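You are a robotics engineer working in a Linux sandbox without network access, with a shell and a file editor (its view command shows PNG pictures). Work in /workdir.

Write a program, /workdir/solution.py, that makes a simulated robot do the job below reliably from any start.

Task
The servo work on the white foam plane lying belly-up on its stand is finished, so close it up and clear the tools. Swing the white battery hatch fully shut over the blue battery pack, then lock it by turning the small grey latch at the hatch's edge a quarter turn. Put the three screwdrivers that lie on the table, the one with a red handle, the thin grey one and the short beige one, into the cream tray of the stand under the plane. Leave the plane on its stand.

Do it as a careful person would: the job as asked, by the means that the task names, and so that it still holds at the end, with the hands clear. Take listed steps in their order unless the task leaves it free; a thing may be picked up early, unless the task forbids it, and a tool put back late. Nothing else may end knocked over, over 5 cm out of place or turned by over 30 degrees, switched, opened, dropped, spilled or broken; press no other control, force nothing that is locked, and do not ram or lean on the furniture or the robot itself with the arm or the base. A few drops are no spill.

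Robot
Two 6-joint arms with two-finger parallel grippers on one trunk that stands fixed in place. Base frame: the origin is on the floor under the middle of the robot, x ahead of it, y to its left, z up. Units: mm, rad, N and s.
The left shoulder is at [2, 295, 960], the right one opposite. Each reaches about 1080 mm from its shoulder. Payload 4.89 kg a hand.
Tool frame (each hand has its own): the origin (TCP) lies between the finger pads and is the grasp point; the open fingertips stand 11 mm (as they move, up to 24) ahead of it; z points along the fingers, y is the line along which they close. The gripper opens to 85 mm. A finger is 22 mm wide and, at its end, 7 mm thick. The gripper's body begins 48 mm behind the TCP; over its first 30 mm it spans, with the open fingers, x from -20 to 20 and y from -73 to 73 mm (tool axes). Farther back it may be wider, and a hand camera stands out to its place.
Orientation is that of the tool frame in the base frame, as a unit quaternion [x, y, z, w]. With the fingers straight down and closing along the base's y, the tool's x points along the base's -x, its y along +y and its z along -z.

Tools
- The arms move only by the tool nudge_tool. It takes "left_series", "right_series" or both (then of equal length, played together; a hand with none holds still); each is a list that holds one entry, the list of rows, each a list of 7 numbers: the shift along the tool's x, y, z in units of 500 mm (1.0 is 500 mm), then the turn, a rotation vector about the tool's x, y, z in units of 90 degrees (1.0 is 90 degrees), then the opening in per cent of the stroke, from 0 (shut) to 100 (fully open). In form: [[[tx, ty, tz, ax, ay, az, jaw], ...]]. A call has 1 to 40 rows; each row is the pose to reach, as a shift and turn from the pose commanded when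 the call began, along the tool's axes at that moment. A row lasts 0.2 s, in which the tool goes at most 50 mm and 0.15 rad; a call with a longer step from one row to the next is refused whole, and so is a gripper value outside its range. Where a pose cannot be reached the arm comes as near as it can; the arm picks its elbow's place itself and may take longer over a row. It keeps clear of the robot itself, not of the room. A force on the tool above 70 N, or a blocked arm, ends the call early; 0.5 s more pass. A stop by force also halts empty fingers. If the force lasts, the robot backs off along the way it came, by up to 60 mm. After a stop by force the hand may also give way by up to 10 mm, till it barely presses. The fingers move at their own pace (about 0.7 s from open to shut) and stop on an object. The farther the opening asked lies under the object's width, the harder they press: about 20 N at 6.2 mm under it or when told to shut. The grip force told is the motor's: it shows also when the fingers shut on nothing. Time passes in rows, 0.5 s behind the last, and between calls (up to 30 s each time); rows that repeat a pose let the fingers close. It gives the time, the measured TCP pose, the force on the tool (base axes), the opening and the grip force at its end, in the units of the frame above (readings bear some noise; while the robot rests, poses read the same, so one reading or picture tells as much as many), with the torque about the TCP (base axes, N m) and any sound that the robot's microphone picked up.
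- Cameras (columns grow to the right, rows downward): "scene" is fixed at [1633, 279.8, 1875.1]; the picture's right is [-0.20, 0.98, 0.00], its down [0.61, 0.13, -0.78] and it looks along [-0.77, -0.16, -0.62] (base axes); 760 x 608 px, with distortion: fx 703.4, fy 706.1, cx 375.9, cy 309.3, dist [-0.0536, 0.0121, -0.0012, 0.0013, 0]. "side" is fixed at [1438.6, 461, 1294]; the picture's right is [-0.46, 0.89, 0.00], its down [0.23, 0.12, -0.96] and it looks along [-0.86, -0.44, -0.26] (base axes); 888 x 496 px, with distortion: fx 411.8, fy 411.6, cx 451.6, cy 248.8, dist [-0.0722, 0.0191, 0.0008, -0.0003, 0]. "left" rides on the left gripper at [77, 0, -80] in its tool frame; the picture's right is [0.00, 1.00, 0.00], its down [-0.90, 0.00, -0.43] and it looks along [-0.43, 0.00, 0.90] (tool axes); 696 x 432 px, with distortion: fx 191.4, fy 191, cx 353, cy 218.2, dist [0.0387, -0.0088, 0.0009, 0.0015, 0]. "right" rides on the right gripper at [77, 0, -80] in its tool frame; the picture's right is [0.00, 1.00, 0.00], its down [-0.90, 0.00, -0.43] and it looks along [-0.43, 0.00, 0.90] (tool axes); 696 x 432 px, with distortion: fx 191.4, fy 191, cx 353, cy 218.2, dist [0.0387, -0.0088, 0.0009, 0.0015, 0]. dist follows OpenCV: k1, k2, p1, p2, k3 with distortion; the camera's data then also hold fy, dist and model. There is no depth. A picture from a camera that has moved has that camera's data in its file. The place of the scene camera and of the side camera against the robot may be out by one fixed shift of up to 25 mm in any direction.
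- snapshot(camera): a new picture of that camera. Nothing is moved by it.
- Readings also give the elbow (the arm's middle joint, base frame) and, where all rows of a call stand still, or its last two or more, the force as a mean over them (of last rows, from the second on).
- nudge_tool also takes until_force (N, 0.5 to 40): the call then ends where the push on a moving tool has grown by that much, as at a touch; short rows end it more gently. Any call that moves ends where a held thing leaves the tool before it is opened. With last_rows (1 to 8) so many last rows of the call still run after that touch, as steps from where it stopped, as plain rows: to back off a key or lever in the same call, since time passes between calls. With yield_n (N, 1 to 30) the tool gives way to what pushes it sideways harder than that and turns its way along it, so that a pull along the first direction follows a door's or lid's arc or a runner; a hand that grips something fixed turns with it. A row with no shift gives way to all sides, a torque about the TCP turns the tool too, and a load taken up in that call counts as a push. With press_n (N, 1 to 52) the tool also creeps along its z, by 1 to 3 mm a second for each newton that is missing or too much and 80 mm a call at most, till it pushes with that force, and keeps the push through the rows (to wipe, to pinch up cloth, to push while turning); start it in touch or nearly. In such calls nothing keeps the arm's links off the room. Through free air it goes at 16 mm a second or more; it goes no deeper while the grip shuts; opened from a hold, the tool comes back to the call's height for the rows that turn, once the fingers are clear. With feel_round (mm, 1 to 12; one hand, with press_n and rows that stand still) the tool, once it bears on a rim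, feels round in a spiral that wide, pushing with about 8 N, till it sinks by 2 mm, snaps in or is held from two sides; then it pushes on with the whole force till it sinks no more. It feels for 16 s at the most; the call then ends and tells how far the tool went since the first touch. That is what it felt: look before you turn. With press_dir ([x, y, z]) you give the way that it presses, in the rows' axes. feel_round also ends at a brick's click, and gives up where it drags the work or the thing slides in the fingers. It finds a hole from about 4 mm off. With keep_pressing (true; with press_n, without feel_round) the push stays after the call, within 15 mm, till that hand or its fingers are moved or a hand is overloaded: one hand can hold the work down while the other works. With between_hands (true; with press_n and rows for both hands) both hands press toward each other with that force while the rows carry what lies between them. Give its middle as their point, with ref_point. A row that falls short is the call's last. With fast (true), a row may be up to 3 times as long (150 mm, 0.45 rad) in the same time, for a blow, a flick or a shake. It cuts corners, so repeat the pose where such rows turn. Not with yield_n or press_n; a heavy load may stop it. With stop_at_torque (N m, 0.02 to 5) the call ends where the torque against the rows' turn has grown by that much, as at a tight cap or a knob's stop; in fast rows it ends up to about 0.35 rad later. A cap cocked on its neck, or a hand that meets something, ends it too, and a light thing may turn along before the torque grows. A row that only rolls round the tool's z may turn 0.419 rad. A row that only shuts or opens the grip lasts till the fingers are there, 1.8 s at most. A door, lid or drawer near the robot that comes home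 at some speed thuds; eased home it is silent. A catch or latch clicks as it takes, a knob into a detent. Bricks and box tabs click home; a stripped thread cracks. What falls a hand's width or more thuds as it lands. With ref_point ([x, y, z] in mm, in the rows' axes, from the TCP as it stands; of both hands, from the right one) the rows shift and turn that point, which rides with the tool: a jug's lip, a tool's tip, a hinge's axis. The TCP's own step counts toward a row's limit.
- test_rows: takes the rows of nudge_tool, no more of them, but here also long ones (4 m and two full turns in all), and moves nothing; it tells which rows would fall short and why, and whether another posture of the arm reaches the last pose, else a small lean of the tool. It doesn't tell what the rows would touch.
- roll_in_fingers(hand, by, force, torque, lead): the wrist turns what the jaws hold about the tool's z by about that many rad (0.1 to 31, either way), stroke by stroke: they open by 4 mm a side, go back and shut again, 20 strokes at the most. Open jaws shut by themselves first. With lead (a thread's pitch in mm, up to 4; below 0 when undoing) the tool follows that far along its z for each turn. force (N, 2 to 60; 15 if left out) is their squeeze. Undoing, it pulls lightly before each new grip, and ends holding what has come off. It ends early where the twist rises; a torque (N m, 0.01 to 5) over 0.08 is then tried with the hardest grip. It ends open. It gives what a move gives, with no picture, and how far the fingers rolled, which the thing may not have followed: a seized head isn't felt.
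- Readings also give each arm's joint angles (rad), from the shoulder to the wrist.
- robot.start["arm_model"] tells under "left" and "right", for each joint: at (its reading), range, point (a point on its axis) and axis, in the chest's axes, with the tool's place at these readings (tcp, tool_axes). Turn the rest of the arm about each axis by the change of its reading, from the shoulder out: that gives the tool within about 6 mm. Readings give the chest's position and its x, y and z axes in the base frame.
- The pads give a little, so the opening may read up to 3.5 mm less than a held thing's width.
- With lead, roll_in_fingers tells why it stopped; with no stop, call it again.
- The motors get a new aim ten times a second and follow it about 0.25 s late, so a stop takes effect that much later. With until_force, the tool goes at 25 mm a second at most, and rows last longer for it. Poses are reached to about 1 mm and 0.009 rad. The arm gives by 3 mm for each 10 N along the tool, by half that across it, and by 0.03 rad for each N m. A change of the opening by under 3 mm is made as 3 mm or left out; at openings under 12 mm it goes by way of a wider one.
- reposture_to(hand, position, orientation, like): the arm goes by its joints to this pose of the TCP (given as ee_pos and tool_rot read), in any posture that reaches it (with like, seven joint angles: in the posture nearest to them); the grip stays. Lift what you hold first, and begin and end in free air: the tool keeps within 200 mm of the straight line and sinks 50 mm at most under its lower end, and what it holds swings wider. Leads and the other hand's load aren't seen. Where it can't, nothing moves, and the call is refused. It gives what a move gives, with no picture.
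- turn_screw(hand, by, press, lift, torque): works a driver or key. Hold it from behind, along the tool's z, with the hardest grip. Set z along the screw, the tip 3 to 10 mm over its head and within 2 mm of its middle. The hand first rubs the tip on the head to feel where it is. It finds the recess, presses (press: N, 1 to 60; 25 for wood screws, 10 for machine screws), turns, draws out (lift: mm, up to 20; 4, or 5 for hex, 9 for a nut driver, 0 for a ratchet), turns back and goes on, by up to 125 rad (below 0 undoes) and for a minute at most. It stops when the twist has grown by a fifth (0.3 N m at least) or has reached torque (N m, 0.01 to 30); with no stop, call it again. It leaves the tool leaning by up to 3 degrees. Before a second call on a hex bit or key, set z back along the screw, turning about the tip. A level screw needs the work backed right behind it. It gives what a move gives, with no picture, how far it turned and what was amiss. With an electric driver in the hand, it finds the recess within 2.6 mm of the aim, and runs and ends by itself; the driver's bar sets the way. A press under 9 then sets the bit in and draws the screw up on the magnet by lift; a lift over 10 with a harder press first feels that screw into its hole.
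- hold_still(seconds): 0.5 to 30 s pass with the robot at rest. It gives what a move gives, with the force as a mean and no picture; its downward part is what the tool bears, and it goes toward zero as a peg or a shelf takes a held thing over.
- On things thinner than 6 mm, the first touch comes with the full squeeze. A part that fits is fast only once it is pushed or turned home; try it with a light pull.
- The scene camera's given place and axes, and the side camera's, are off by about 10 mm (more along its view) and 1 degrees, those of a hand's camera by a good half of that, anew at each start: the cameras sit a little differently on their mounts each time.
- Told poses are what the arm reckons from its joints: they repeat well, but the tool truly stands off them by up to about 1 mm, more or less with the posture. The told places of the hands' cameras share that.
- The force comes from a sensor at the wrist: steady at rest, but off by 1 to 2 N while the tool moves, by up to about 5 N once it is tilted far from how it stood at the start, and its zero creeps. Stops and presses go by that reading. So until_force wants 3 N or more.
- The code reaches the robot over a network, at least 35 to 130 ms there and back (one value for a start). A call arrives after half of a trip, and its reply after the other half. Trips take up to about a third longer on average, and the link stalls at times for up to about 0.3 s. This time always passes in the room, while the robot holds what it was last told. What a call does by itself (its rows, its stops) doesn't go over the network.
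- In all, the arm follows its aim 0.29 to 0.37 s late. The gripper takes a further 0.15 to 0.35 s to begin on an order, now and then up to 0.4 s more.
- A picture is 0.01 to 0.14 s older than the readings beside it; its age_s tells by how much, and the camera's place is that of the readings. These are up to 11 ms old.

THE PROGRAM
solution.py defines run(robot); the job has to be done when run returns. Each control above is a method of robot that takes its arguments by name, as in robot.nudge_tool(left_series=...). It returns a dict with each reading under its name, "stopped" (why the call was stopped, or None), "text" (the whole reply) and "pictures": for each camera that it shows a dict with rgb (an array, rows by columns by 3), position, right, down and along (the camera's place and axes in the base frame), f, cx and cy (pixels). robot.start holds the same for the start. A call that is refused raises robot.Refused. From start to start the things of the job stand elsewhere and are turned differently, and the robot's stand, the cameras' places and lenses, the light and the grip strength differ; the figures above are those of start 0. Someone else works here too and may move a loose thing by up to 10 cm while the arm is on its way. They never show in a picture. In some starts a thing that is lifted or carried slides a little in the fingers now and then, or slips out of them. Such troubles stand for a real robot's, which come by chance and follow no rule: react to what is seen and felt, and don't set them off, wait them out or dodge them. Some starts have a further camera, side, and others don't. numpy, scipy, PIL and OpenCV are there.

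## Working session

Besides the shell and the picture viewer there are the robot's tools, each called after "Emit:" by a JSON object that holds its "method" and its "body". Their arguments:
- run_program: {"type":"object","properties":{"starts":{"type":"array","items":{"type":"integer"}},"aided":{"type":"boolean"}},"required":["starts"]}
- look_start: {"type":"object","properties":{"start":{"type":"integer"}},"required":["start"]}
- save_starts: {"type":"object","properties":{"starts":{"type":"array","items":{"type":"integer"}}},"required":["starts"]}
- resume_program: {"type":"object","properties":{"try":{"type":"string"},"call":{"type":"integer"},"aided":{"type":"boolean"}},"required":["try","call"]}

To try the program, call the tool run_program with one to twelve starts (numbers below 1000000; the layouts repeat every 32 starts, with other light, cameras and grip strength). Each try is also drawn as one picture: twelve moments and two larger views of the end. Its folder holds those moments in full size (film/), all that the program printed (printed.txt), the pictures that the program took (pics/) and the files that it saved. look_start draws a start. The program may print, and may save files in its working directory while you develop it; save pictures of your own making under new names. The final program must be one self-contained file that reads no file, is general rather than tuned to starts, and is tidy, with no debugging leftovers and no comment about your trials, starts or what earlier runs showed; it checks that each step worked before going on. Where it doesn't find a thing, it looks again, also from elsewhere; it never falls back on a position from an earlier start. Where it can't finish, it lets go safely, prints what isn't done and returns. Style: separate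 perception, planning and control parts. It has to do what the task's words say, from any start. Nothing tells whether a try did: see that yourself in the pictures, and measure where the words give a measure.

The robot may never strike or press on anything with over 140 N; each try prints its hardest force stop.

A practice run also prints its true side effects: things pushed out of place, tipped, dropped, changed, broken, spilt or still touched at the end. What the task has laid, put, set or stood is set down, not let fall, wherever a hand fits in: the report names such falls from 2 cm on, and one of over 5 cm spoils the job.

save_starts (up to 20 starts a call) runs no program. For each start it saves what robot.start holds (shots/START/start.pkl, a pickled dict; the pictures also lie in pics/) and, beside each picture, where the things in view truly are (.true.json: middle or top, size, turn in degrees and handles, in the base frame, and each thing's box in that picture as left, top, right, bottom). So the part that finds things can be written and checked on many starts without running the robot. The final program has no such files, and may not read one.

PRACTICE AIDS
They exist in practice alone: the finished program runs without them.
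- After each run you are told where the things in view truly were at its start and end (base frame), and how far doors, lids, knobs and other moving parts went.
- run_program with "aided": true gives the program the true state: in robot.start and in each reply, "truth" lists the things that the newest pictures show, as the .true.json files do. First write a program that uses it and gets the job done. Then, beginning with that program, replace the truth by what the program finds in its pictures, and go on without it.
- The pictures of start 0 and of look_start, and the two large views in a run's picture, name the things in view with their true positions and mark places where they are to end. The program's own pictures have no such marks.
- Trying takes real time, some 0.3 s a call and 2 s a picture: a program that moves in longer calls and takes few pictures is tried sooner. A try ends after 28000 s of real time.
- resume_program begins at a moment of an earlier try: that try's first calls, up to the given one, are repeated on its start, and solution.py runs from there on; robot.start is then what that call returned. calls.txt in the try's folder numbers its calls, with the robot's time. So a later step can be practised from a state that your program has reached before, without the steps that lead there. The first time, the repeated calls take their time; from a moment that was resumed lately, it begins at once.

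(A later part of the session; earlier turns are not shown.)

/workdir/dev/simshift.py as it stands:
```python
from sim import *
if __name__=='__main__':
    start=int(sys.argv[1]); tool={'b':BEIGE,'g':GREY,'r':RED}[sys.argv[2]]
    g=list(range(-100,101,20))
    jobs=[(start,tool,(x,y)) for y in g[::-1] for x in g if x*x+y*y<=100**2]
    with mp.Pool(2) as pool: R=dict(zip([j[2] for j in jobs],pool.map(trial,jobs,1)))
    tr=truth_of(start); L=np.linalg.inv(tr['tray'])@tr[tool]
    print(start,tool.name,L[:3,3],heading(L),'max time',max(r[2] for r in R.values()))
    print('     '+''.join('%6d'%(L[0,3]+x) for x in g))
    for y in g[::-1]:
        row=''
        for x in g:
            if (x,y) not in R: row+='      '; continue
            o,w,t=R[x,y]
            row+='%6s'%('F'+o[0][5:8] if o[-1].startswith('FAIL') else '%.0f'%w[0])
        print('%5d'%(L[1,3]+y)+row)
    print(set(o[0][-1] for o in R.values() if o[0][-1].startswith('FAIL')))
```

View /tmp/z12.png

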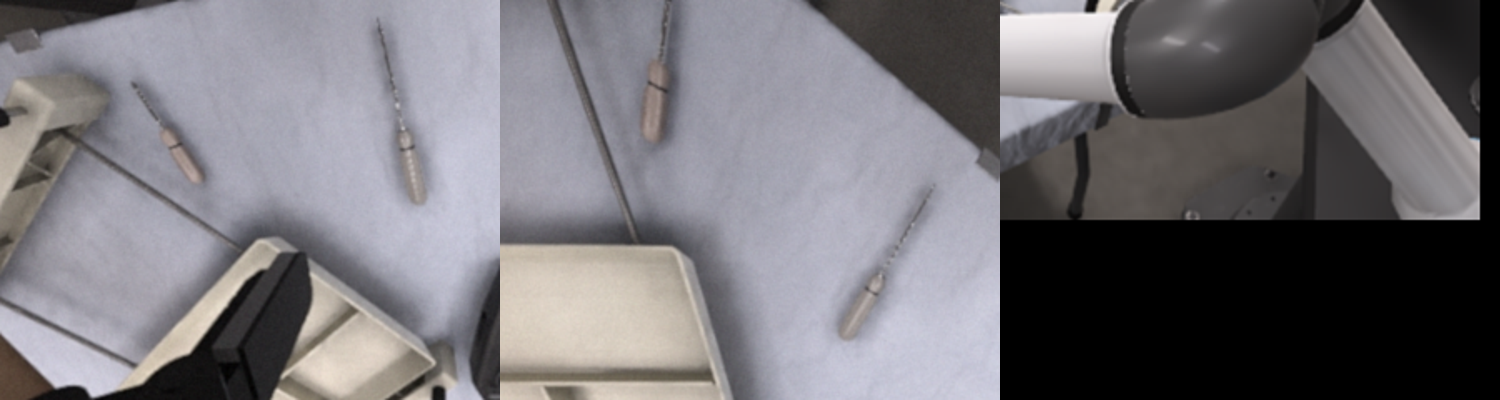

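```bash
cd /workdir && sed -n 30,70p dev/sim.py; cd dev; timeout 550 python3 simshift.py 12 b 2>&1 | tail -20
```

```text
    hand=SimHand(st,'left'); state={'in':set()}
    common.find_tray=lambda *a:(T,0.7)
    common.find_screwdriver=lambda t,*a:None if t in state['in'] else tr[t]
    common.shows_in_tray=lambda t,*a:state['in'].add(t) or True
    pt=common.plan_transfer
    def planning(*a):
        t=pt(*a); state['t']=t
        if t: hand.held=t.hold.width
        return t
    common.plan_transfer=planning
    def floor(p):
        t=state['t']
        return p[2,3]<((t.place if hand.grip==0 else t.lying)@t.grasp)[2,3]-(0 if hand.grip==0 else 2)
    hand.floor=floor; out=[]; t0=time.time()
    try:
        b=Bench(hand,tr['plane'])
        for t in LANES:
            if shift is None or t==tool:
                b.stow(t); out.append(' '.join('%g'%round(x) for x in common.PLAN))
    except Trouble as e: out.append('FAIL '+str(e))
    common.plan_transfer=pt
    return out,hand.worst,round(time.time()-t0,1)
if __name__=='__main__':
    with mp.Pool(os.cpu_count()) as pool:
        for s,r in enumerate(pool.map(trial,[(s,None,None) for s in range(32)])): print(s,' | '.join(r[0]),float(r[1][0]),r[1][1],r[2])
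  File "/workdir/dev/sim.py", line 45, in trial
    b=Bench(hand,tr['plane'])
  File "/workdir/src/r_tools.py", line 23, in __init__
    if hand.calibrated and fit > 0.3:
       ^^^^^^^^^^^^^^^
AttributeError: 'SimHand' object has no attribute 'calibrated'. Did you mean: 'calibrate'?
"""

The above exception was the direct cause of the following exception:

Traceback (most recent call last):
  File "/workdir/dev/simshift.py", line 6, in <module>
    with mp.Pool(2) as pool: R=dict(zip([j[2] for j in jobs],pool.map(trial,jobs,1)))
                                                             ~~~~~~~~^^^^^^^^^^^^^^
AttributeError: 'SimHand' object has no attribute 'calibrated'
```

```bash
cd /workdir && python3 - <<'E'
import glob
for d in sorted(glob.glob('runs/022_*')+glob.glob('runs/019_*')):
    L=[l.split() for l in open(d+'/calls.txt')]
    t=[float(l[1]) for l in L]; k=[l[3] for l in L]
    runs=[];cur=[]
    for i in range(1,len(L)):
        if k[i]=='snapshot':
            if len(cur)>3: runs.append(cur)
            cur=[]
        else: cur.append(round(t[i]-t[i-1],1))
    print(d[5:],[len(r) for r in runs],[r for r in runs[3:] if len(r)<13])
E
```

```text
019_start527 [6, 7, 7, 7, 4, 9, 15, 15, 15] [[2.2, 1.2, 2.3, 2.3, 2.2, 1.3, 3.3], [1.3, 2.6, 2.9, 3.8], [2.5, 1.5, 1.1, 5.0, 1.1, 2.3, 2.3, 1.6, 2.5]]
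019_start546 [6, 8, 4, 15, 14, 15] []
019_start581 [6, 8, 4, 15, 14, 15] []
019_start616 [6, 7, 4, 15, 13, 10, 14, 8, 14] [[2.9, 1.5, 1.1, 4.9, 1.1, 2.3, 1.7, 1.1, 1.7, 7.3], [2.9, 1.5, 4.5, 2.3, 3.3, 1.8, 1.3, 1.7]]
019_start651 [6, 8, 4, 15, 14, 15] []
019_start690 [6, 7, 4, 15, 14, 15] []
019_start725 [6, 8, 4, 9, 16, 15, 15] [[2.7, 1.5, 4.9, 1.1, 2.3, 1.5, 1.5, 1.5, 7.0]]
019_start760 [6, 7, 4, 15, 15, 14] []
019_start795 [6, 8, 4, 14, 14, 15] []
019_start830 [6, 8, 4, 14, 15, 15] []
019_start833 [6, 7, 4, 14, 15, 15] []
019_start877 [6, 8, 4, 15, 14, 14] []
022_start1007 [6, 7, 4, 15, 14, 14] []
022_start1028 [6, 8, 4, 15, 15, 14] []
022_start1063 [6, 8, 4, 9, 14, 15, 14] [[2.8, 1.5, 1.0, 4.8, 1.0, 2.1, 2.2, 1.5, 2.5]]
022_start1098 [6, 8, 4, 14, 15, 14] []
022_start1133 [6, 8, 4, 15, 10, 15, 15] [[2.6, 1.4, 1.1, 4.9, 1.1, 2.1, 1.5, 1.5, 1.0, 7.0]]
022_start1168 [6, 7, 4, 14, 15, 16] []
022_start1203 [6, 8, 4, 14, 14, 11, 15] [[2.9, 1.4, 1.1, 4.8, 1.1, 2.1, 2.1, 1.7, 1.1, 1.3, 2.5]]
022_start1238 [6, 8, 4, 14, 15, 15] []
022_start1273 [6, 8, 4, 15, 14, 14] []
022_start1308 [6, 8, 4, 15, 14, 15] []
022_start1343 [6, 8, 4, 15, 15, 15] []
022_start1359 [6, 8, 4, 15, 15, 9, 15] [[2.8, 1.5, 1.1, 4.9, 1.1, 2.5, 2.3, 1.5, 2.9]]
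```

```bash
cd /workdir; ls; ls src dev runs; wc -l solution.py /tmp/solution_v22.py src/*; diff -r src src_v22
```

```text
dev
out
pics
runs
shots
solution.py
src
src_hooks
src_v22
start0
dev:
ba0.py
build.py
cam0.py
colstat.py
common.py
drop.py
drop2.py
ex1.py
ex2.py
ex3.py
fitfeat.py
force.py
latchlog.py
latchscan.py
lib0.py
margins.py
mont.py
mountstat.py
note.py
padfit.py
planeerr.py
reg.py
res616.py
sdstat.py
sim.py
simshift.py
simstand.py
steep.py
steep2.py
summ.py
t.py
t2.py
trace.py
traystat.py

runs:
003_start6
004_start6
005_start3
006_start3
007_start3
008_start12
008_start13
008_start23
008_start26
009_start12
010_start32
010_start33
010_start37
010_start39
010_start40
010_start60
011_start32
011_start40
012_start34
012_start35
012_start36
012_start38
012_start41
012_start42
012_start43
012_start44
012_start45
012_start46
012_start47
012_start48
014_start0
015_start1
015_start3
015_start5
015_start7
016_start49
016_start50
016_start51
016_start52
016_start53
016_start54
016_start56
016_start57
016_start59
016_start61
016_start62
016_start63
017_start131
017_start166
017_start201
017_start236
017_start271
017_start306
017_start341
017_start376
017_start411
017_start446
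017_start481
017_start96
018_start271
018_start3
019_start527
019_start546
019_start581
019_start616
019_start651
019_start690
019_start725
019_start760
019_start795
019_start830
019_start833
019_start877
020_start527
020_start546
021_start527
021_start546
022_start1007
022_start1028
022_start1063
022_start1098
022_start1133
022_start1168
022_start1203
022_start1238
022_start1273
022_start1308
022_start1343
022_start1359
023_start616
024_start1
024_start12
024_start2
024_start7
024_start9

src:
0_doc.py
a_geom.py
b_view.py
c_calib.py
d_plane.py
e_table.py
k_kin.py
l_plan.py
p_hand.py
q_plane.py
r_tools.py
  1345 solution.py
  1289 /tmp/solution_v22.py
    10 src/0_doc.py
    60 src/a_geom.py
   112 src/b_view.py
    98 src/c_calib.py
    82 src/d_plane.py
   182 src/e_table.py
   134 src/k_kin.py
   153 src/l_plan.py
   107 src/p_hand.py
   121 src/q_plane.py
   237 src/r_tools.py
  3930 total
diff -r src/e_table.py src_v22/e_table.py
105,109d104
<     def score(frames):
<         ends = apply(np.linalg.inv(tray) @ frames, [(tool.butt + tool.radius, 0, 0), (tool.tip, 0, 0)])
<         off_table = np.abs((ends[..., 2] - (tool.radius, 0)).min(axis=1) - TABLE)
<         return part_scores(tool, parts, views, frames, 2.5).mean(axis=0) - 0.01 * off_table
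< 
113c108
<         slopes, end, spread = (-15, 15, 30, 45, 60), tool.neck, (3, 2, 4, 0, 5, 4)
---
>         slopes, end, spread = (-15, 15, 30, 45), tool.neck, (3, 2, 4, 0, 5, 4)
128,132c123,125
<         frame, _ = climb(score, frame, spread, 9, 80)
<         *handle, neck, root, shaft = part_scores(tool, parts, views, frame[None], 3)[:, 0]
<         if leaning and (np.abs(apply(np.linalg.inv(tray) @ frame, (tool.neck, 0, 0))[:2]) < TRAY_HALF + 20).all():
<             neck = 0.6 * min(root, shaft)                           # against the cream tray, only the shaft shows
<         weakest = min(*handle, neck, 0.8 * max(root, shaft))
---
>         frame, _ = climb(lambda f: part_scores(tool, parts, views, f, 2.5).mean(axis=0), frame, spread, 9, 80)
>         *handle, root, shaft = part_scores(tool, parts, views, frame[None], 3)[:, 0]
>         weakest = min(*handle, 0.8 * max(root, shaft))
145,146c138,139
<     found, longest_first = {}, sorted(tools, key=lambda tool: tool.butt)    # a short one may fit on a long one
<     for (extent, leaning), tool in itertools.product(((WHOLE_TABLE, False), (BY_THE_TRAY, True)), longest_first):
---
>     found = {}
>     for (extent, leaning), tool in itertools.product(((WHOLE_TABLE, False), (BY_THE_TRAY, True)), tools):
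diff -r src/r_tools.py src_v22/r_tools.py
55,56c55
<         found = find_screwdrivers(LANES, self.views, self.tray)
<         self.to_stow = [tool for tool in LANES if tool in found]
---
>         self.to_stow = list(find_screwdrivers(LANES, self.views, self.tray))
60c59,60
<         found = find_screwdrivers(self.to_stow, self.views, self.tray)
---
>         tools = [tool] + [other for other in self.to_stow if other != tool]
>         found = find_screwdrivers(tools, self.views, self.tray)
64c64
<                 found = find_screwdrivers(self.to_stow, self.views, self.tray)
---
>                 found = find_screwdrivers(tools, self.views, self.tray)
```

```bash
cd /workdir; cat src/0_doc.py src/a_geom.py src/b_view.py src/c_calib.py src/d_plane.py
```

```text
"""Shut and lock the foam plane's battery hatch, then put the three screwdrivers into the tray of its stand.

The right hand swings the hatch shut and turns the latch; the left hand then clears the table.

Perception  fits the outlines of the plane, the tray and the screwdrivers to pictures from the hand cameras.
Planning    chooses grasps, places and ways that keep the arms clear of the plane, the stand and the tray.
Control     makes the moves, feels for each contact, checks each step by touch or sight, and repeats it if need be.

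Lengths are in mm and angles in degrees, unless noted. Frames and poses are 4 x 4 matrices.
"""
import itertools
from collections import namedtuple

import cv2
import numpy as np
from scipy.optimize import least_squares
from scipy.spatial.transform import Rotation


# ======================================================================== geometry

def unit(v):
    v = np.asarray(v, float)
    return v / np.linalg.norm(v, axis=-1, keepdims=True)


def pose(position=(0, 0, 0), rotation=None):
    """A 4 x 4 pose; a stack of positions and rotations gives a stack of poses."""
    position = np.asarray(position, float)
    out = np.zeros(position.shape[:-1] + (4, 4))
    out[..., :3, :3] = np.eye(3) if rotation is None else rotation
    out[..., :3, 3] = position
    out[..., 3, 3] = 1
    return out


def turned(axes, *degrees):
    """The rotation by these angles about the named axes, each carried along by those before it."""
    return Rotation.from_euler(axes.upper(), degrees, degrees=True).as_matrix().reshape(3, 3)


def displaced(steps):
    """Poses from rows of a shift (mm) and a rotation vector (degrees)."""
    steps = np.asarray(steps, float)
    return pose(steps[..., :3], Rotation.from_rotvec(np.radians(steps[..., 3:])).as_matrix())


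def apply(poses, points):
    """The points, given in the frame of each pose, in the frame that the poses are given in."""
    points = np.asarray(points, float)
    shift = poses[..., :3, 3] if points.ndim == 1 else poses[..., None, :3, 3]
    return points @ np.swapaxes(poses[..., :3, :3], -1, -2) + shift


def heading(frame):
    """Direction of a frame's x axis on the floor plan, in degrees."""
    return np.degrees(np.arctan2(frame[1, 0], frame[0, 0]))


def levelled(frame):
    return pose(frame[:3, 3], turned("z", heading(frame)))


def wrapped(degrees):
    return (degrees + 180) % 360 - 180


def fingers_down(yaw, pitch=0.0, roll=0.0):
    """Tool rotation with the fingers down and its x along yaw, then tipped about its y and its x."""
    return turned("zx", yaw, 180) @ turned("yx", pitch, roll)


# ======================================================================== perception: pictures

class View:
    """A picture with the place that it was taken from."""

    def __init__(self, picture):
        self.rgb = np.asarray(picture["rgb"], np.float32)
        self.focal = np.array([picture["f"], picture.get("fy", picture["f"])])
        self.centre = np.array([picture["cx"], picture["cy"]])
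        self.dist = np.asarray(picture.get("dist", np.zeros(5)), float)
        axes = Rotation.from_matrix(np.column_stack([picture[k] for k in ("right", "down", "along")]))
        self.told = pose(picture["position"], axes.as_matrix())
        self.pose = self.told
        grey = self.rgb.mean(axis=2)
        red, green, blue = np.moveaxis(np.log(self.rgb + 12), 2, 0)
        ground = np.float32(cv2.medianBlur(np.uint8(grey + 0.5), 7))
        self.channels = {"light": grey / max(np.percentile(grey, 90), 1.0),
                         "streaks": np.abs(np.log((grey + 12) / (ground + 12))),        # thin things, dark or glinting
                         "warmth": red - blue, "pinkness": red + blue - 2 * green}
        self.clear = np.ones(grey.shape, np.float32)
        self._smoothed = {}

    def pixels(self, local):
        """Pixel places of points in the camera's frame; those out of its field land off the picture."""
        depth = np.maximum(local[..., 2], 1e-3)
        x, y = np.clip(local[..., 0] / depth, -2.2, 2.2), np.clip(local[..., 1] / depth, -1.5, 1.5)
        k1, k2, p1, p2, k3 = self.dist
        r2 = x * x + y * y
        gain = 1 + r2 * (k1 + r2 * (k2 + r2 * k3))
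        u = self.focal[0] * (x * gain + 2 * p1 * x * y + p2 * (r2 + 2 * x * x)) + self.centre[0]
        v = self.focal[1] * (y * gain + 2 * p2 * x * y + p1 * (r2 + 2 * y * y)) + self.centre[1]
        return np.where(r2 < 4.6, u, -9).astype(np.float32), v.astype(np.float32)

    def project(self, frames, points):
        return self.pixels(apply(np.linalg.inv(self.pose) @ frames, points))

    def rays(self, pixels):
        """Directions, in the camera's frame and with z = 1, of the rays through these pixels."""
        matrix = np.array([[self.focal[0], 0, self.centre[0]], [0, self.focal[1], self.centre[1]], [0, 0, 1]])
        flat = cv2.undistortPoints(np.asarray(pixels, float).reshape(-1, 1, 2), matrix, self.dist)[:, 0]
        return np.column_stack([flat, np.ones(len(flat))])

    def sample(self, channel, sigma, frames, points):
        """A smoothed channel at these points of each frame; NaN off the picture and behind the robot's fingers."""
        if (channel, sigma) not in self._smoothed:
            smooth = cv2.GaussianBlur(self.channels[channel], (0, 0), sigma)
            self._smoothed[channel, sigma] = np.where(self.clear > 0, smooth, np.nan).astype(np.float32)
        return cv2.remap(self._smoothed[channel, sigma], *self.project(frames, points), cv2.INTER_LINEAR,
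                         borderMode=cv2.BORDER_CONSTANT, borderValue=np.nan)


class Outline:
    """Edges of a thing in its own frame: points, each with the direction in which a picture's channel rises."""

    def __init__(self, channel="light"):
        self.channel, self.points, self.rising = channel, np.zeros((0, 3)), np.zeros((0, 3))

    def add(self, points, rising):
        self.points = np.vstack([self.points, points])
        self.rising = np.vstack([self.rising, np.broadcast_to(unit(rising), np.shape(points))])
        return self

    def edge(self, start, end, rising, count):
        return self.add(np.linspace(start, end, count), rising)

    def line(self, start, end, across, count, sign=1):
        """A dark line (or a light one, with sign -1); across reaches from its middle to one side."""
        across = np.asarray(across, float)
        for side in (across, -across):
            self.edge(start + side, end + side, sign * side, count)
        return self

    def ring(self, centre, first, second, count, sign=1):
        """An ellipse with these half axes, dark inside (or light, with sign -1)."""
        angles = np.arange(count)[:, None] * 2 * np.pi / count
        spokes = np.cos(angles) * first + np.sin(angles) * second
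        return self.add(centre + spokes, sign * spokes)

    def contrasts(self, view, frames, reach, sigma):
        """For each frame and point, by how much the channel rises; NaN where it is not in view."""
        both = np.vstack([self.points + reach * self.rising, self.points - reach * self.rising])
        values = view.sample(self.channel, sigma, frames, both)
        return values[:, :len(self.points)] - values[:, len(self.points):]

    def score(self, views, frames, reach, sigma, full=0.25):
        """How well the edges show in the views with the thing at each of the frames, from -1 to 1."""
        return np.mean([np.nan_to_num(np.tanh(self.contrasts(view, frames, reach, sigma) / full)).mean(axis=1)
                        for view in views], axis=0)

    def best(self, views, frames, reach, sigma, count):
        """So many of the frames as score best."""
        return frames[np.argsort(-in_batches(lambda batch: self.score(views, batch, reach, sigma), frames))[:count]]


def in_batches(function, frames):
    return np.concatenate([function(frames[i:i + 4000]) for i in range(0, len(frames), 4000)])


def climb(score, frame, spread, rounds=12, tries=120):
    """The frame near the given one that scores best; spread is the search's width in mm and degrees."""
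    random = np.random.default_rng(0)
    mean, shape = np.zeros(6), np.diag(np.asarray(spread, float))
    for _ in range(rounds):
        steps = mean + random.normal(size=(tries, len(shape))) @ shape
        steps[0] = mean
        best = steps[np.argsort(-score(frame @ displaced(steps)))[:tries // 8]]
        shape = np.linalg.qr(np.vstack([0.75 * (best - mean) / np.sqrt(len(best)), 0.55 * shape]), mode="r")
        mean = best.mean(axis=0)
    frame = frame @ displaced(mean)
    return frame, float(score(frame[None])[0])


# ======================================================================== perception: the hand camera's mount

TOLD_MOUNT = pose((77, 0, -80.4), turned("yz", -25.47, 90))     # the camera in the tool frame, as told
PAD_TIP = 11.0                                                  # open fingertips, ahead of the TCP
STROKE = 85.0                                                   # between the open fingers


def fingertip(opening):
    """How far the fingertips stand ahead of the TCP at this opening."""
    return np.interp(opening, (0, 15, 30, 45, 60, 72, 85), (24.2, 24.0, 23.0, 21.6, 19.3, 16.0, PAD_TIP))


def pad_outline(opening):
    """The silhouette of both open finger pads as the hand's camera sees it, in the tool frame."""
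    outline, half = Outline(), opening / 2
    for side in (1, -1):
        inner, outer = side * half, side * (half + 6.6)
        outline.edge((-11, inner, PAD_TIP - 32), (-11, inner, PAD_TIP - 5), (-1, -side, 0), 14)
        outline.edge((-6, inner, PAD_TIP), (6, inner, PAD_TIP), (0, -side / 2, 1), 8)
        outline.edge((11, outer, PAD_TIP - 9), (11, outer, PAD_TIP - 5), (1, side, 0), 4)
        outline.edge((9.7, inner + side, PAD_TIP - 1.2), (9.7, outer - side, PAD_TIP - 1.2), (1, 0, 1), 6)
    return outline


def matched_rays(views):
    """Rays to the same spots of the room in pairs of views: (first view, second view, rays, rays)."""
    sift, found = cv2.SIFT_create(contrastThreshold=0.02, enable_precise_upscale=True), []
    for view in views:
        points, looks = sift.detectAndCompute(np.uint8(255 * (view.rgb.mean(axis=2) / 255) ** 0.7), None)
        if looks is not None and len(looks) > 20:
            found.append((view, np.array([p.pt for p in points]), np.sqrt(looks / looks.sum(axis=1, keepdims=True))))
    pairs = []
    for (one, at_one, looks_one), (two, at_two, looks_two) in itertools.combinations(found, 2):
        likeness = looks_one @ looks_two.T
        partner, gaps = likeness.argmax(axis=1), 1 - np.sort(likeness, axis=1)[:, -2:]
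        keep = (likeness.argmax(axis=0)[partner] == np.arange(len(partner))) & (gaps[:, 1] < 0.64 * gaps[:, 0])
        keep &= np.linalg.norm(at_one - at_two[partner], axis=1) > 3
        if keep.sum() > 8 and np.linalg.norm(one.told[:3, 3] - two.told[:3, 3]) > 25:
            pairs.append((one, two, one.rays(at_one[keep]), two.rays(at_two[partner[keep]])))
    return pairs


def ray_misses(pairs, correction):
    """By how many pixels matched rays miss each other if the camera sits off its told place by correction."""
    misses = []
    for one, two, rays_one, rays_two in pairs:
        step = np.linalg.inv(two.told @ correction) @ one.told @ correction
        essential = np.cross(step[:3, 3], step[:3, :3], axisb=0).T
        lines_two, lines_one = rays_one @ essential.T, rays_two @ essential
        size = np.sqrt((lines_two[:, :2] ** 2 + lines_one[:, :2] ** 2).sum(axis=1))
        misses.append(one.focal[0] * (rays_two * lines_two).sum(axis=1) / size)
    return np.concatenate(misses)


def find_mount(pictures, opening):
    """Where a hand's camera truly sits in the tool frame, from pictures taken with open fingers from several places.

    The pads, which stand still in the pictures, give its place; the room, which moves, gives its axes. For that the
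    hand has to have shifted between the pictures, not only turned.
    """
    views = [View(picture) for picture in pictures]
    still = View(pictures[0])
    still.channels["light"], still.pose = np.mean([view.channels["light"] for view in views], axis=0), np.eye(4)
    pads, pairs = pad_outline(opening), matched_rays(views)

    def fit_place(tool, spread):
        return climb(lambda frames: pads.score([still], frames, 0.5, 0.7, 0.5), tool, [spread] * 3 + [0] * 3)

    def about_tips(angles):
        return pose((0, 0, PAD_TIP)) @ displaced([0, 0, 0, *angles]) @ pose((0, 0, -PAD_TIP))

    shifts = np.array(list(itertools.product(range(-24, 25, 2), range(-24, 25, 2), range(-34, 35, 2))), float)
    tool, score = fit_place(pads.best([still], np.linalg.inv(TOLD_MOUNT) @ pose(shifts), 2, 1.5, 1)[0], 1.5)
    for softness in (2.0, 0.5) if pairs else ():
        def misses(angles):
            return np.r_[ray_misses(pairs, np.linalg.inv(tool @ about_tips(angles) @ TOLD_MOUNT)), angles]
        tool = tool @ about_tips(least_squares(misses, np.zeros(3), loss="cauchy", f_scale=softness).x)
        tool, score = fit_place(tool, 0.5)
    return np.linalg.inv(tool), score


def hand_view(picture, mount, opening):
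    """A hand camera's picture, put at its true place and with the fingers masked out."""
    view = View(picture)
    view.pose = view.told @ np.linalg.inv(TOLD_MOUNT) @ mount
    height, width = view.clear.shape
    grid = np.stack(np.meshgrid(np.arange(1.5, width, 4), np.arange(1.5, height, 4)), axis=-1)
    rays, hidden = view.rays(grid) @ mount[:3, :3].T, False
    for x in (-12, 0, 12):
        _, y, z = (mount[:3, 3] + rays * (x - mount[0, 3]) / np.minimum(rays[:, :1], -1e-3)).T
        beside, knuckle = np.abs(y) - opening / 2, np.maximum(fingertip(opening) - 25 - z, 0)
        between = (beside <= -2.5 - knuckle / 3) & (z >= -44)
        hidden |= (z < fingertip(opening) + 2.5) & (beside < 10 + 1.5 * knuckle) & ~between
    clear = np.float32(~hidden).reshape(grid.shape[:2])
    view.clear = cv2.resize(clear, (width, height), interpolation=cv2.INTER_NEAREST)
    return view


# ======================================================================== perception: plane, hatch and latch
# The plane's frame has its origin in the latch's pivot, level with the shut hatch; x points to the nose, z up.

VENTS = ((-105.5, -18.7, 10.4), (-150.0, -24.4, 7.8), (-188.0, -28.6, 6.0))     # holes in the belly: x, z, radius
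HINGE = np.array([0.0, -45.3, -1.2])                                            # a point on the hatch's hinge line


def plane_outline():
    """The wire of the landing gear, the holes in the belly, the wheels' hubs and the sides of the fuselage."""
    outline = Outline()
    for side in (1, -1):
        outline.line((-21, side * 4, -5.1), (-21, side * 13, -5.1), (1.2, 0, 0), 6)
        outline.line((-21.4, side * 35, 1.7), (-27.2, side * 95, 56), (1.5, 0, 0), 8)
    for x, z, radius in VENTS:
        outline.ring((x, 0, z), (radius, 0, 0.1 * radius), (0, radius, 0), 12)
    for side in (1, -1):
        outline.ring((-28.3, side * 117.3, 69.8), (13.6, 0, 0), (0, 0, 13.6), 12, -1)
        outline.edge((-260, side * 23.6, -45), (-190, side * 33.6, -45), (0, -side, 0), 6)
        outline.edge((-170, side * 30.6, -28), (-100, side * 38.9, -28), (0, -side, 0), 6)
        outline.edge((-80, side * 36, -12), (-35, side * 40, -12), (0, -side, 0), 4)
    return outline


def dark_spots(view, count):
    """Pixel places of the most striking round dark spots."""
    smooth = cv2.GaussianBlur(view.channels["light"], (0, 0), 4.5)
    xx, yy, xy = (cv2.Sobel(smooth, cv2.CV_32F, *order) for order in ((2, 0), (0, 2), (1, 1)))
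    strength = np.where(xx > 0, xx * yy - xy * xy, 0) * view.clear
    rows, columns = np.nonzero(strength == cv2.dilate(strength, np.ones((13, 13))))
    best = np.argsort(-strength[rows, columns])[:count]
    return np.column_stack([columns[best], rows[best]])


def fit_plane(views, guess, spread=1.0):
    """The plane's frame near the guess, and how well it fits."""
    outline = plane_outline()
    guess, _ = climb(lambda frames: outline.score(views, frames, 3, 1.5), guess, spread * np.array([6, 6, 8, 3, 3, 3]))
    return climb(lambda frames: outline.score(views, frames, 1.2, 0.7, 0.4), guess, (1.5, 1.5, 2, 1, 1, 1))


def find_plane(views):
    """The plane's frame and how well it fits. Each dark spot is tried as the first hole, at any height and turn."""
    outline, seen = plane_outline(), views[0]
    rays = seen.rays(dark_spots(seen, 20)) @ seen.pose[:3, :3].T
    rays = rays[rays[:, 2] < -0.5]
    holes = seen.pose[:3, 3] + np.concatenate([rays * drop / -rays[:, 2:] for drop in np.geomspace(150, 520, 30)])
    turns = displaced([(0, 0, 0, 0, 0, yaw) for yaw in range(0, 360, 5)]) @ pose((-VENTS[0][0], 0, -VENTS[0][1]))
    frames = (pose(holes)[:, None] @ turns).reshape(-1, 4, 4)
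    frames = outline.best([seen], frames, 5, 2.5, 2000)
    return max((fit_plane(views, frame) for frame in outline.best(views, frames, 5, 2.5, 3)), key=lambda fit: fit[1])


def hatch_frame(plane, angle):
    """The plane's frame, swung about the hinge with the hatch."""
    return plane @ pose(HINGE, turned("x", angle)) @ pose(-HINGE)


def hatch_angle(views, plane):
    """How far the hatch stands open, in degrees, by its free edge, its two ends and its slots."""
    outline = Outline()
    for first, last in ((14, 58), (100, 142)):
        outline.edge((first, 43.6, 0), (last, 43.6, 0), (0, -1, 0), 10)
    outline.edge((9.3, -15, -1), (9.3, 41, -1), (1, 0, 0), 10).edge((146, -15, -1), (146, 41, -1), (-1, 0, 0), 10)
    for x in (111.3, 119.3, 127.3):
        outline.line((x, -14, 0), (x, 14, 0), (1.8, 0, 0), 3)
    angles = np.arange(-5, 170, 0.5)
    frames = np.array([hatch_frame(plane, angle) for angle in angles])
    scores = [np.nan_to_num(np.tanh(np.abs(outline.contrasts(view, frames, 1.2, 0.7)) / 0.12)) for view in views]
    return angles[np.mean(scores, axis=(0, 2)).argmax()]


def latch_angle(views, plane):
    """How far the grey latch's tongue is turned away from the hatch, in degrees: 0 is locked, 90 is open."""
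    tongue = Outline().line((8, 0, 1.5), (16, 0, 1.5), (0, 5.2, 0), 9)
    tongue.edge((17.2, -4, 1.5), (17.2, 4, 1.5), (1, 0, 0), 9)
    angles = np.arange(-30, 120, 0.5)
    turns = displaced([(0, 0, 0, 0, 0, angle) for angle in angles])
    off_the_gap = np.abs(apply(turns, tongue.points)[..., 0] - 6.7) > 4
    contrasts = np.nan_to_num([np.tanh(tongue.contrasts(view, plane @ turns, 1.0, 0.7) / 0.25) for view in views])
    return angles[((contrasts.mean(axis=0) * off_the_gap).sum(axis=1) / (off_the_gap.sum(axis=1) + 2)).argmax()]
```

```bash
cd /workdir; cat src/e_table.py src/k_kin.py
```

```text
# ======================================================================== perception: the tray and the screwdrivers
# The tray's frame has its origin in the middle of its rim; x points to the plane's nose, z up.
# A screwdriver's frame has its origin on its axis, where the handle is gripped; x points to the tip, z up.

TRAY_HALF = np.array([106.0, 150.0])
TRAY_FLOOR, TABLE = -25.0, -54.0                                # heights in the tray's frame
WHOLE_TABLE = ((-350, 300), (-50, 700))                         # extents in the tray's x and y
BY_THE_TRAY = ((-200, 100), (60, 360))

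# Its handle's colour is told by how much warmer it is than the cloth, and how much warmer and pinker than the tray.
Screwdriver = namedtuple("Screwdriver", "name butt neck tip radius warmth tint")
BEIGE = Screwdriver("short beige screwdriver", -21, 31, 70, 6.5, 0.2, (0.05, 0.05))
GREY = Screwdriver("thin grey screwdriver", -34, 37, 122, 8.3, 0.14, (-0.04, 0.05))
RED = Screwdriver("red screwdriver", -41, 46, 119, 10.0, 0.9, (0.8, 0.9))


def find_tray(views, guess, leeway):
    """The cream tray's frame, sought within the leeway (x, y, z) round the guess, and how well it fits."""
    x, y = TRAY_HALF
    cream = Outline("warmth").edge((-x, 10 - y, 0), (-x, y - 10, 0), (1, 0, 0), 24)
    cream.edge((10 - x, -y, 0), (x - 10, -y, 0), (0, 1, 0), 10).edge((10 - x, y, 0), (x - 10, y, 0), (0, -1, 0), 16)
    cream.edge((10 - x, y - 2, -34), (x - 10, y - 2, -34), (0, -1, 0), 10)
    rim = Outline().edge((-x, 0, 0), (-x, y - 10, 0), (1, 0, 0), 12).edge((x, 0, 0), (x, y - 30, 0), (-1, 0, 0), 12)
    rim.line((10 - x, y - 1, 0), (x - 10, y - 1, 0), (0, 1.3, 0), 12, -1)

    def score(frames):
        return cream.score(views, frames, 2, 1.0, 0.1) + rim.score(views, frames, 1, 0.7)

    spans = [range(-far, far + 1, step) for far, step in zip(leeway, (6, 6, 10))]
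    steps = list(itertools.product(*spans, [0], [0], range(-8, 9, 4)))
    tray = cream.best(views, guess @ displaced(steps), 6, 1.5, 1)[0]
    spread = np.array([2, 2, min(leeway[2], 3), 0, 0, 1])
    tray, _ = climb(lambda frames: cream.score(views, frames, 4, 1.5, 0.1), tray, 2 * spread)
    return climb(score, tray, spread)


def screwdriver_parts(tool):
    """Outlines of the handle's sides and ends, which are warmer in colour than the cloth, and of the shaft.

    The last two are the shaft's root and the whole shaft, which may stick out over the table's edge; either will do.
    """
    butt, neck, radius = tool.butt, tool.neck, tool.radius
    sides = [Outline("warmth").edge((butt + 5, side * radius, 0), (neck - 12, side * radius, 0), (0, -side, 0), 8)
             for side in (1, -1)]
    ends = [Outline("warmth").edge((butt, -radius / 3, 0), (butt, radius / 3, 0), (1, 0, 0), 3),
            Outline("warmth").edge((neck - 2, -radius / 2, 0), (neck - 2, radius / 2, 0), (-1, 0, 0), 2)]
    shafts = [Outline("streaks").line((neck + 5, 0, 0), (end, 0, 0), (0, 2.2, 0), 12, -1)
              for end in (neck + 30, tool.tip - 8)]
    return sides + ends + shafts


def part_scores(tool, parts, views, frames, reach):
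    """For each part and frame, how clearly the part shows in those views that have it in sight."""
    scores = []
    for part in parts:
        full = 0.7 * tool.warmth if part.channel == "warmth" else 0.05
        shown = np.tanh(np.array([part.contrasts(view, frames, reach, 0.8) for view in views]) / full)
        scores.append(np.nansum(shown, axis=(0, 2)) / np.maximum(np.isfinite(shown).sum(axis=(0, 2)), len(part.points)))
    return np.array(scores)


def warm_spots(views, level, extent):
    """Places on a level frame, within the extent and off the tray, that are warmer in colour than their surround."""
    xs, ys = (np.arange(*span, 3.0) for span in extent)
    rows = level @ pose([(0, y, 0) for y in ys])
    maps = np.array([view.sample("warmth", 1.0, rows, [(x, 0, 0) for x in xs]) for view in views])
    seen = np.isfinite(maps).sum(axis=0)
    warmth = np.where(seen > 0, np.nansum(maps, axis=0) / np.maximum(seen, 1), 9).astype(np.float32)
    above = cv2.morphologyEx(warmth, cv2.MORPH_TOPHAT, cv2.getStructuringElement(cv2.MORPH_ELLIPSE, (11, 11)))
    j, i = np.nonzero(cv2.erode(np.where(seen > 0, above, 0), np.ones((3, 3))) > 0.04)
    spots = np.column_stack([xs[i], ys[j], np.zeros(len(i))])
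    return spots[(np.abs(spots[:, :2]) > TRAY_HALF).any(axis=1)]


def has_colour(tool, views, frames, end):
    """For each frame, whether it has the colour of this screwdriver's handle, with even cloth round it up to end."""
    def warmth(points):
        return np.ma.masked_invalid(np.hstack([view.sample("warmth", 1.0, frames, points) for view in views]))

    along = np.linspace(tool.butt + 6, tool.neck - 18, 5)
    stripes = [np.ma.median(warmth([(x, y * tool.radius, 0) for x in along]), axis=1) for y in (-0.5, 0, 0.5)]
    handle = np.ma.stack(stripes).max(axis=0)                       # a highlight may run along one of the stripes
    around = warmth([(x, side * (tool.radius + 8), 0) for x in np.linspace(tool.butt, end, 8) for side in (1, -1)])
    cloth = np.ma.median(around, axis=1)
    even = (np.abs(around - cloth[:, None]) < 0.07).mean(axis=1) > 0.6
    share = (handle - cloth) / tool.warmth
    return (even & (share > 0.4) & (share < 1.8)).filled(False)


def resting_frames(tool, views, tray, extent, slope):
    """Frames that a screwdriver may have with its tip raised by slope (degrees) and its lower end on the table."""
    rise = -np.sin(np.radians(slope)) * (tool.butt if slope >= 0 else tool.tip)
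    level = tray @ pose((0, 0, TABLE + tool.radius - 0.5 + rise))
    turns = np.array([pose(rotation=turned("zy", yaw, -slope)) for yaw in range(0, 360, 10)])
    return (level @ pose(warm_spots(views, level, extent))[:, None] @ turns).reshape(-1, 4, 4)


def find_screwdriver(tool, views, tray, extent, leaning=False):
    """The screwdriver's frame if it lies on the table, within the extent in the tray's x and y, else None.

    One that is leaning, on the tray or on something else, takes views from several places.
    """
    def score(frames):
        ends = apply(np.linalg.inv(tray) @ frames, [(tool.butt + tool.radius, 0, 0), (tool.tip, 0, 0)])
        off_table = np.abs((ends[..., 2] - (tool.radius, 0)).min(axis=1) - TABLE)
        return part_scores(tool, parts, views, frames, 2.5).mean(axis=0) - 0.01 * off_table

    if not views:
        return None
    if leaning:
        slopes, end, spread = (-15, 15, 30, 45, 60), tool.neck, (3, 2, 4, 0, 5, 4)
    else:
        slopes, end, spread = (0,), tool.tip, (3, 2, 0, 0, 0, 4)
    frames = np.vstack([resting_frames(tool, views, tray, extent, slope) for slope in slopes])
    if len(frames):
        frames = frames[in_batches(lambda batch: has_colour(tool, views, batch, end), frames)]
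    if not len(frames):
        return None
    parts = screwdriver_parts(tool)
    rough = in_batches(lambda batch: part_scores(tool, parts[:4], views, batch, 4).mean(axis=0), frames)
    best, found = 0.33, None
    for _ in range(8):
        frame = frames[rough.argmax()]
        near = np.linalg.norm(frames[:, :3, 3] - frame[:3, 3], axis=1) < 25
        rough[near & (frames[:, :3, 0] @ frame[:3, 0] > 0.9)] = -1
        frame, _ = climb(score, frame, spread, 9, 80)
        *handle, neck, root, shaft = part_scores(tool, parts, views, frame[None], 3)[:, 0]
        if leaning and (np.abs(apply(np.linalg.inv(tray) @ frame, (tool.neck, 0, 0))[:2]) < TRAY_HALF + 20).all():
            neck = 0.6 * min(root, shaft)                           # against the cream tray, only the shaft shows
        weakest = min(*handle, neck, 0.8 * max(root, shaft))
        if weakest > best and has_colour(tool, views, frame[None], end)[0]:
            best, found = weakest, frame
    return found


def leans(frame):
    """Whether a screwdriver with this frame has one end off the table."""
    return abs(frame[2, 0]) > 1e-3


def find_screwdrivers(tools, views, tray):
    """Those of the screwdrivers that the views show on the table or leaning by the tray, with their frames."""
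    found, longest_first = {}, sorted(tools, key=lambda tool: tool.butt)    # a short one may fit on a long one
    for (extent, leaning), tool in itertools.product(((WHOLE_TABLE, False), (BY_THE_TRAY, True)), longest_first):
        frame = None if tool in found else find_screwdriver(tool, views, tray, extent, leaning)
        if frame is None or leaning and any(np.linalg.norm(frame[:2, 3] - seen[:2, 3]) < 25 for seen in found.values()):
            continue
        found[tool] = frame
    return found


def shows_in_tray(tool, view, tray):
    """Whether the screwdriver lies within the tray: a shaft and a handle darker than the floor, of the right tint."""
    def tints(frames, points):
        return np.stack([view.sample(channel, 1.5, frames, points) for channel in ("warmth", "pinkness")], axis=-1)

    def likeness(frames, points):
        misses = np.linalg.norm(tints(frames, points) - cream - tool.tint, axis=-1) / np.linalg.norm(tool.tint)
        return np.nan_to_num(np.exp(-misses ** 2 / 0.7)).mean(axis=1)

    def darkness(frames):
        floor = np.maximum(*(view.sample("light", 0.7, frames, rod + (0, y, 0)) for y in (-6, 6))).mean(axis=1)
        flanks = np.maximum(*(view.sample("light", 0.7, frames, handle + (0, y * tool.radius, 0)) for y in (-0.7, 0.7)))
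        return np.nan_to_num(np.tanh((floor - flanks.mean(axis=1)) / 0.08))

    def score(frames):
        ends = apply(np.linalg.inv(tray) @ frames, [(tool.butt + 5, 0, 0), (tool.tip - 5, 0, 0)])
        within = (np.abs(ends[..., :2]) < TRAY_HALF).all(axis=(1, 2))
        signs = likeness(frames, handle), darkness(frames), shaft.score([view], frames, 2, 0.7, 0.12)
        return within * np.min(signs, axis=0)

    handle = np.linspace((tool.butt + 8, 0, 0), (tool.neck - 12, 0, 0), 8)
    rod = np.linspace((tool.neck + 5, 0, 0), (tool.tip - 8, 0, 0), 2)
    shaft = Outline().line(*rod, (0, 1.8, 0), 12)
    places = tray @ pose(list(itertools.product(range(-98, 99, 2), range(-140, 141, 5), [TRAY_FLOOR + tool.radius])))
    cream = np.nanmedian(tints(places, handle[:1]), axis=(0, 1))
    places = places[np.argsort(-likeness(places, [(-3, 0, 0), (3, 0, 0), (0, -3, 0), (0, 3, 0)]))[:200]]
    frames = (places[:, None] @ displaced([(0, 0, 0, 0, 0, yaw) for yaw in range(0, 360, 3)])).reshape(-1, 4, 4)
    _, fit = climb(score, frames[in_batches(score, frames).argmax()], (3, 1, 0, 0, 0, 1), 6, 80)
    return fit > 0.63


# ======================================================================== planning: the arm and the room it has

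class ArmModel:
    """An arm's kinematics and bulk, from the description that the robot gives at the start."""

    # The hand as capsules in the tool frame: two ends and a radius.
    HAND = [((0, 0, -262), (0, 0, -105), 44), ((0, -40, -62), (0, 40, -62), 26),
            ((40, 0, -110), (78, 0, -86), 24), ((-45, 0, -120), (-45, 0, -100), 25)]

    def __init__(self, start, side):
        model = start["arm_model"][side]
        chest = pose(start["chest position"], np.array(start["chest axes"]).T)
        self.moving = [i for i, axis in enumerate(model["axis"]) if np.linalg.norm(axis) > 0.5]
        self.points = apply(chest, np.array(model["point"])[self.moving])
        self.axes = unit(np.array(model["axis"])[self.moving] @ chest[:3, :3].T)
        self.rest = np.array(model["at"])[self.moving]
        self.low, self.high = (np.array(model["range"])[self.moving] + [0.06, -0.06]).T
        self.low[2] = 0.3                                           # keep the elbow bent
        self.tool = chest @ pose(model["tcp"], np.array(model["tool_axes"]).T)
        self.spin = np.array([np.cross(np.eye(3), axis) for axis in self.axes])
        shoulder, elbow, wrist, knee = self.points[1:5]
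        upper_end = elbow + self.axes[1] * ((shoulder - elbow) @ self.axes[1])
        hub = apply(self.tool, (0, 0, -242))
        # Each capsule: the link that carries it, two ends and a radius.
        capsules = [(1, shoulder, upper_end, 50), (2, upper_end, elbow, 58), (2, elbow, wrist, 42),
                    (3, wrist + 22 * unit(wrist - knee), knee, 43), (4, knee + 20 * unit(knee - hub), hub, 43)]
        capsules += [(5, apply(self.tool, a), apply(self.tool, b), radius) for a, b, radius in self.HAND]
        self.carriers = [c[0] for c in capsules]
        self.ends = np.array([c[1:3] for c in capsules])
        self.radii = np.array([c[3] for c in capsules], float)

    def links(self, joints):
        """How each link has moved from where it was at the start."""
        angles = (joints - self.rest)[:, None, None]
        turns = np.eye(3) + np.sin(angles) * self.spin + (1 - np.cos(angles)) * self.spin @ self.spin
        steps = pose(self.points - np.einsum("nij,nj->ni", turns, self.points), turns)
        return np.array(list(itertools.accumulate(steps, np.matmul)))

    def solve(self, target, joints):
        """The joint angles next to the given ones that reach the target, or None."""
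        for _ in range(25):
            links = self.links(joints)
            tool = links[-1] @ self.tool
            twist = Rotation.from_matrix(target[:3, :3] @ tool[:3, :3].T).as_rotvec()
            error = np.r_[(target[:3, 3] - tool[:3, 3]) / 300, twist]
            if np.abs(error).max() < 1e-3:
                return joints if np.all((joints > self.low) & (joints < self.high)) else None
            axes = np.einsum("nij,nj->ni", links[:, :3, :3], self.axes)
            points = np.einsum("nij,nj->ni", links[:, :3, :3], self.points) + links[:, :3, 3]
            jacobian = np.hstack([np.cross(axes, tool[:3, 3] - points) / 300, axes]).T
            step = jacobian.T @ np.linalg.solve(jacobian @ jacobian.T + 1e-4 * np.eye(6), error)
            joints = joints + step * min(1.0, 0.4 / np.abs(step).max())
        return None

    def reach(self, target):
        """The joint angles, in the arm's first posture, for a target with the fingers about down; or None."""
        joints = self.solve(pose(target[:3, 3], fingers_down(180)), self.rest)
        if joints is None:
            joints = self.rest
        roll = wrapped(np.degrees(joints[5]) + np.sign(self.axes[5] @ self.tool[:3, 2]) * (180 - heading(target)))
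        return self.solve(target, np.r_[joints[:5], np.radians(roll)])

    def gaps(self, joints, balls):
        """For each part of the arm, its distance from the nearest ball (rows of x, y, z and radius)."""
        ends = apply(self.links(joints)[self.carriers], self.ends)
        return capsule_gaps(ends[:, 0], ends[:, 1], balls).min(axis=1) - self.radii


def capsule_gaps(starts, ends, balls):
    """Distances from each line segment to each ball's surface."""
    along = (ends - starts)[:, None]
    offsets = balls[None, :, :3] - starts[:, None]
    share = np.clip((offsets * along).sum(axis=2) / (along * along).sum(axis=2), 0, 1)
    return np.linalg.norm(offsets - share[..., None] * along, axis=2) - balls[:, 3]


def balls_along(corners, radius, spacing=12.0):
    """Balls in a row along a line with these corners."""
    corners = np.asarray(corners, float)
    rows = [np.linspace(a, b, int(np.linalg.norm(b - a) / spacing) + 2) for a, b in zip(corners, corners[1:])]
    centres = np.vstack(rows)
    return np.column_stack([centres, np.full(len(centres), radius)])


def placed(frame, balls):
    """The balls, given in the frame, in the base frame."""
    return np.column_stack([apply(frame, balls[:, :3]), balls[:, 3]])


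def plane_bulk(plane):
    """Balls that fill the plane and its stand."""
    body = [balls_along([(-330, 0, -65), (-90, 0, -55)], 38, 25), balls_along([(-440, 0, -70), (-330, 0, -65)], 18),
            balls_along([(232, 0, 0), (228, 0, 65)], 28), balls_along([(290, 0, -70), (345, 0, -70)], 45, 25)]
    for side in (1, -1):
        body += [balls_along([(-80, side * 26, z), (270, side * 26, z)], 26, 20) for z in (-28, -62, -96)]
        body += [balls_along([(-60, side * 24, -125), (110, side * 24, -130)], 26, 20),
                 balls_along([(-20, side * 25, -4), (-22, side * 115, 72)], 3),
                 balls_along([(-22 + 22 * np.cos(a), side * 126, 72 + 22 * np.sin(a)) for a in np.arange(8) * 0.9], 11),
                 balls_along([(-462, side * 35, -78), (-449, side * 196, -78), (-382, side * 198, -78),
                              (-370, side * 186, -78), (-333, side * 30, -78)], 5, 10),
                 balls_along([(-410, side * 30, -78), (-410, side * 190, -78)], 5, 20)]
    stand = []
    for x in (-182, 218):
        cradle = [(156, -305), (136, -147), (180, -97), (177, -72), (146, -62), (-18, -127), (-99, -20), (-124, -42),
                  (-87, -152), (-104, -305)]
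        stand += [balls_along([(x, y, z) for y, z in cradle], 13), balls_along([(x, -105, -325), (x, 162, -325)], 21)]
    upright = levelled(plane) @ pose(rotation=turned("z", -2))
    return np.vstack([placed(plane, np.vstack(body)), placed(upright, np.vstack(stand))])


def tray_bulk(tray):
    """Balls that stand for the tray's rim, the foot of its walls, the two rods that it rests on, and the table."""
    corners = [(1, 1), (1, -1), (-1, -1), (-1, 1), (1, 1)]
    walls = [balls_along([(*(TRAY_HALF - 2) * corner, z) for corner in corners], 2, 8) for z in (-2, -32)]
    rods = [balls_along([(-260, y, -37), (125, y, -37)], 3, 5) for y in (99, -123)]
    return placed(tray, np.vstack([*walls, *rods, (0, 250, TABLE - 5 - 1e5, 1e5)]))


def screwdriver_bulk(tool, lying):
    """Balls that fill a screwdriver."""
    handle = balls_along([(tool.butt + tool.radius, 0, 0), (tool.neck - tool.radius, 0, 0)], tool.radius + 0.5, 4)
    return placed(lying, np.vstack([handle, balls_along([(tool.neck, 0, 0), (tool.tip, 0, 0)], 2, 4)]))


def finger_room(tcp, opening, balls):
    """Distance of the nearest ball from the fingers, which thicken toward the knuckles, and the gap between them."""
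    x, y, z = apply(np.linalg.inv(tcp), balls[:, :3]).T
    height = fingertip(opening) - z
    top = height + balls[:, 3]
    beyond = np.array([np.abs(x) - np.interp(top, (36, 42), (11, 19)),
                       np.abs(y) - opening / 2 - np.interp(top, (5, 7, 36, 48), (6.6, 12.5, 12.5, 33)), -height])
    return (np.linalg.norm(np.maximum(beyond, 0), axis=0) + np.minimum(beyond.max(axis=0), 0) - balls[:, 3]).min()
```

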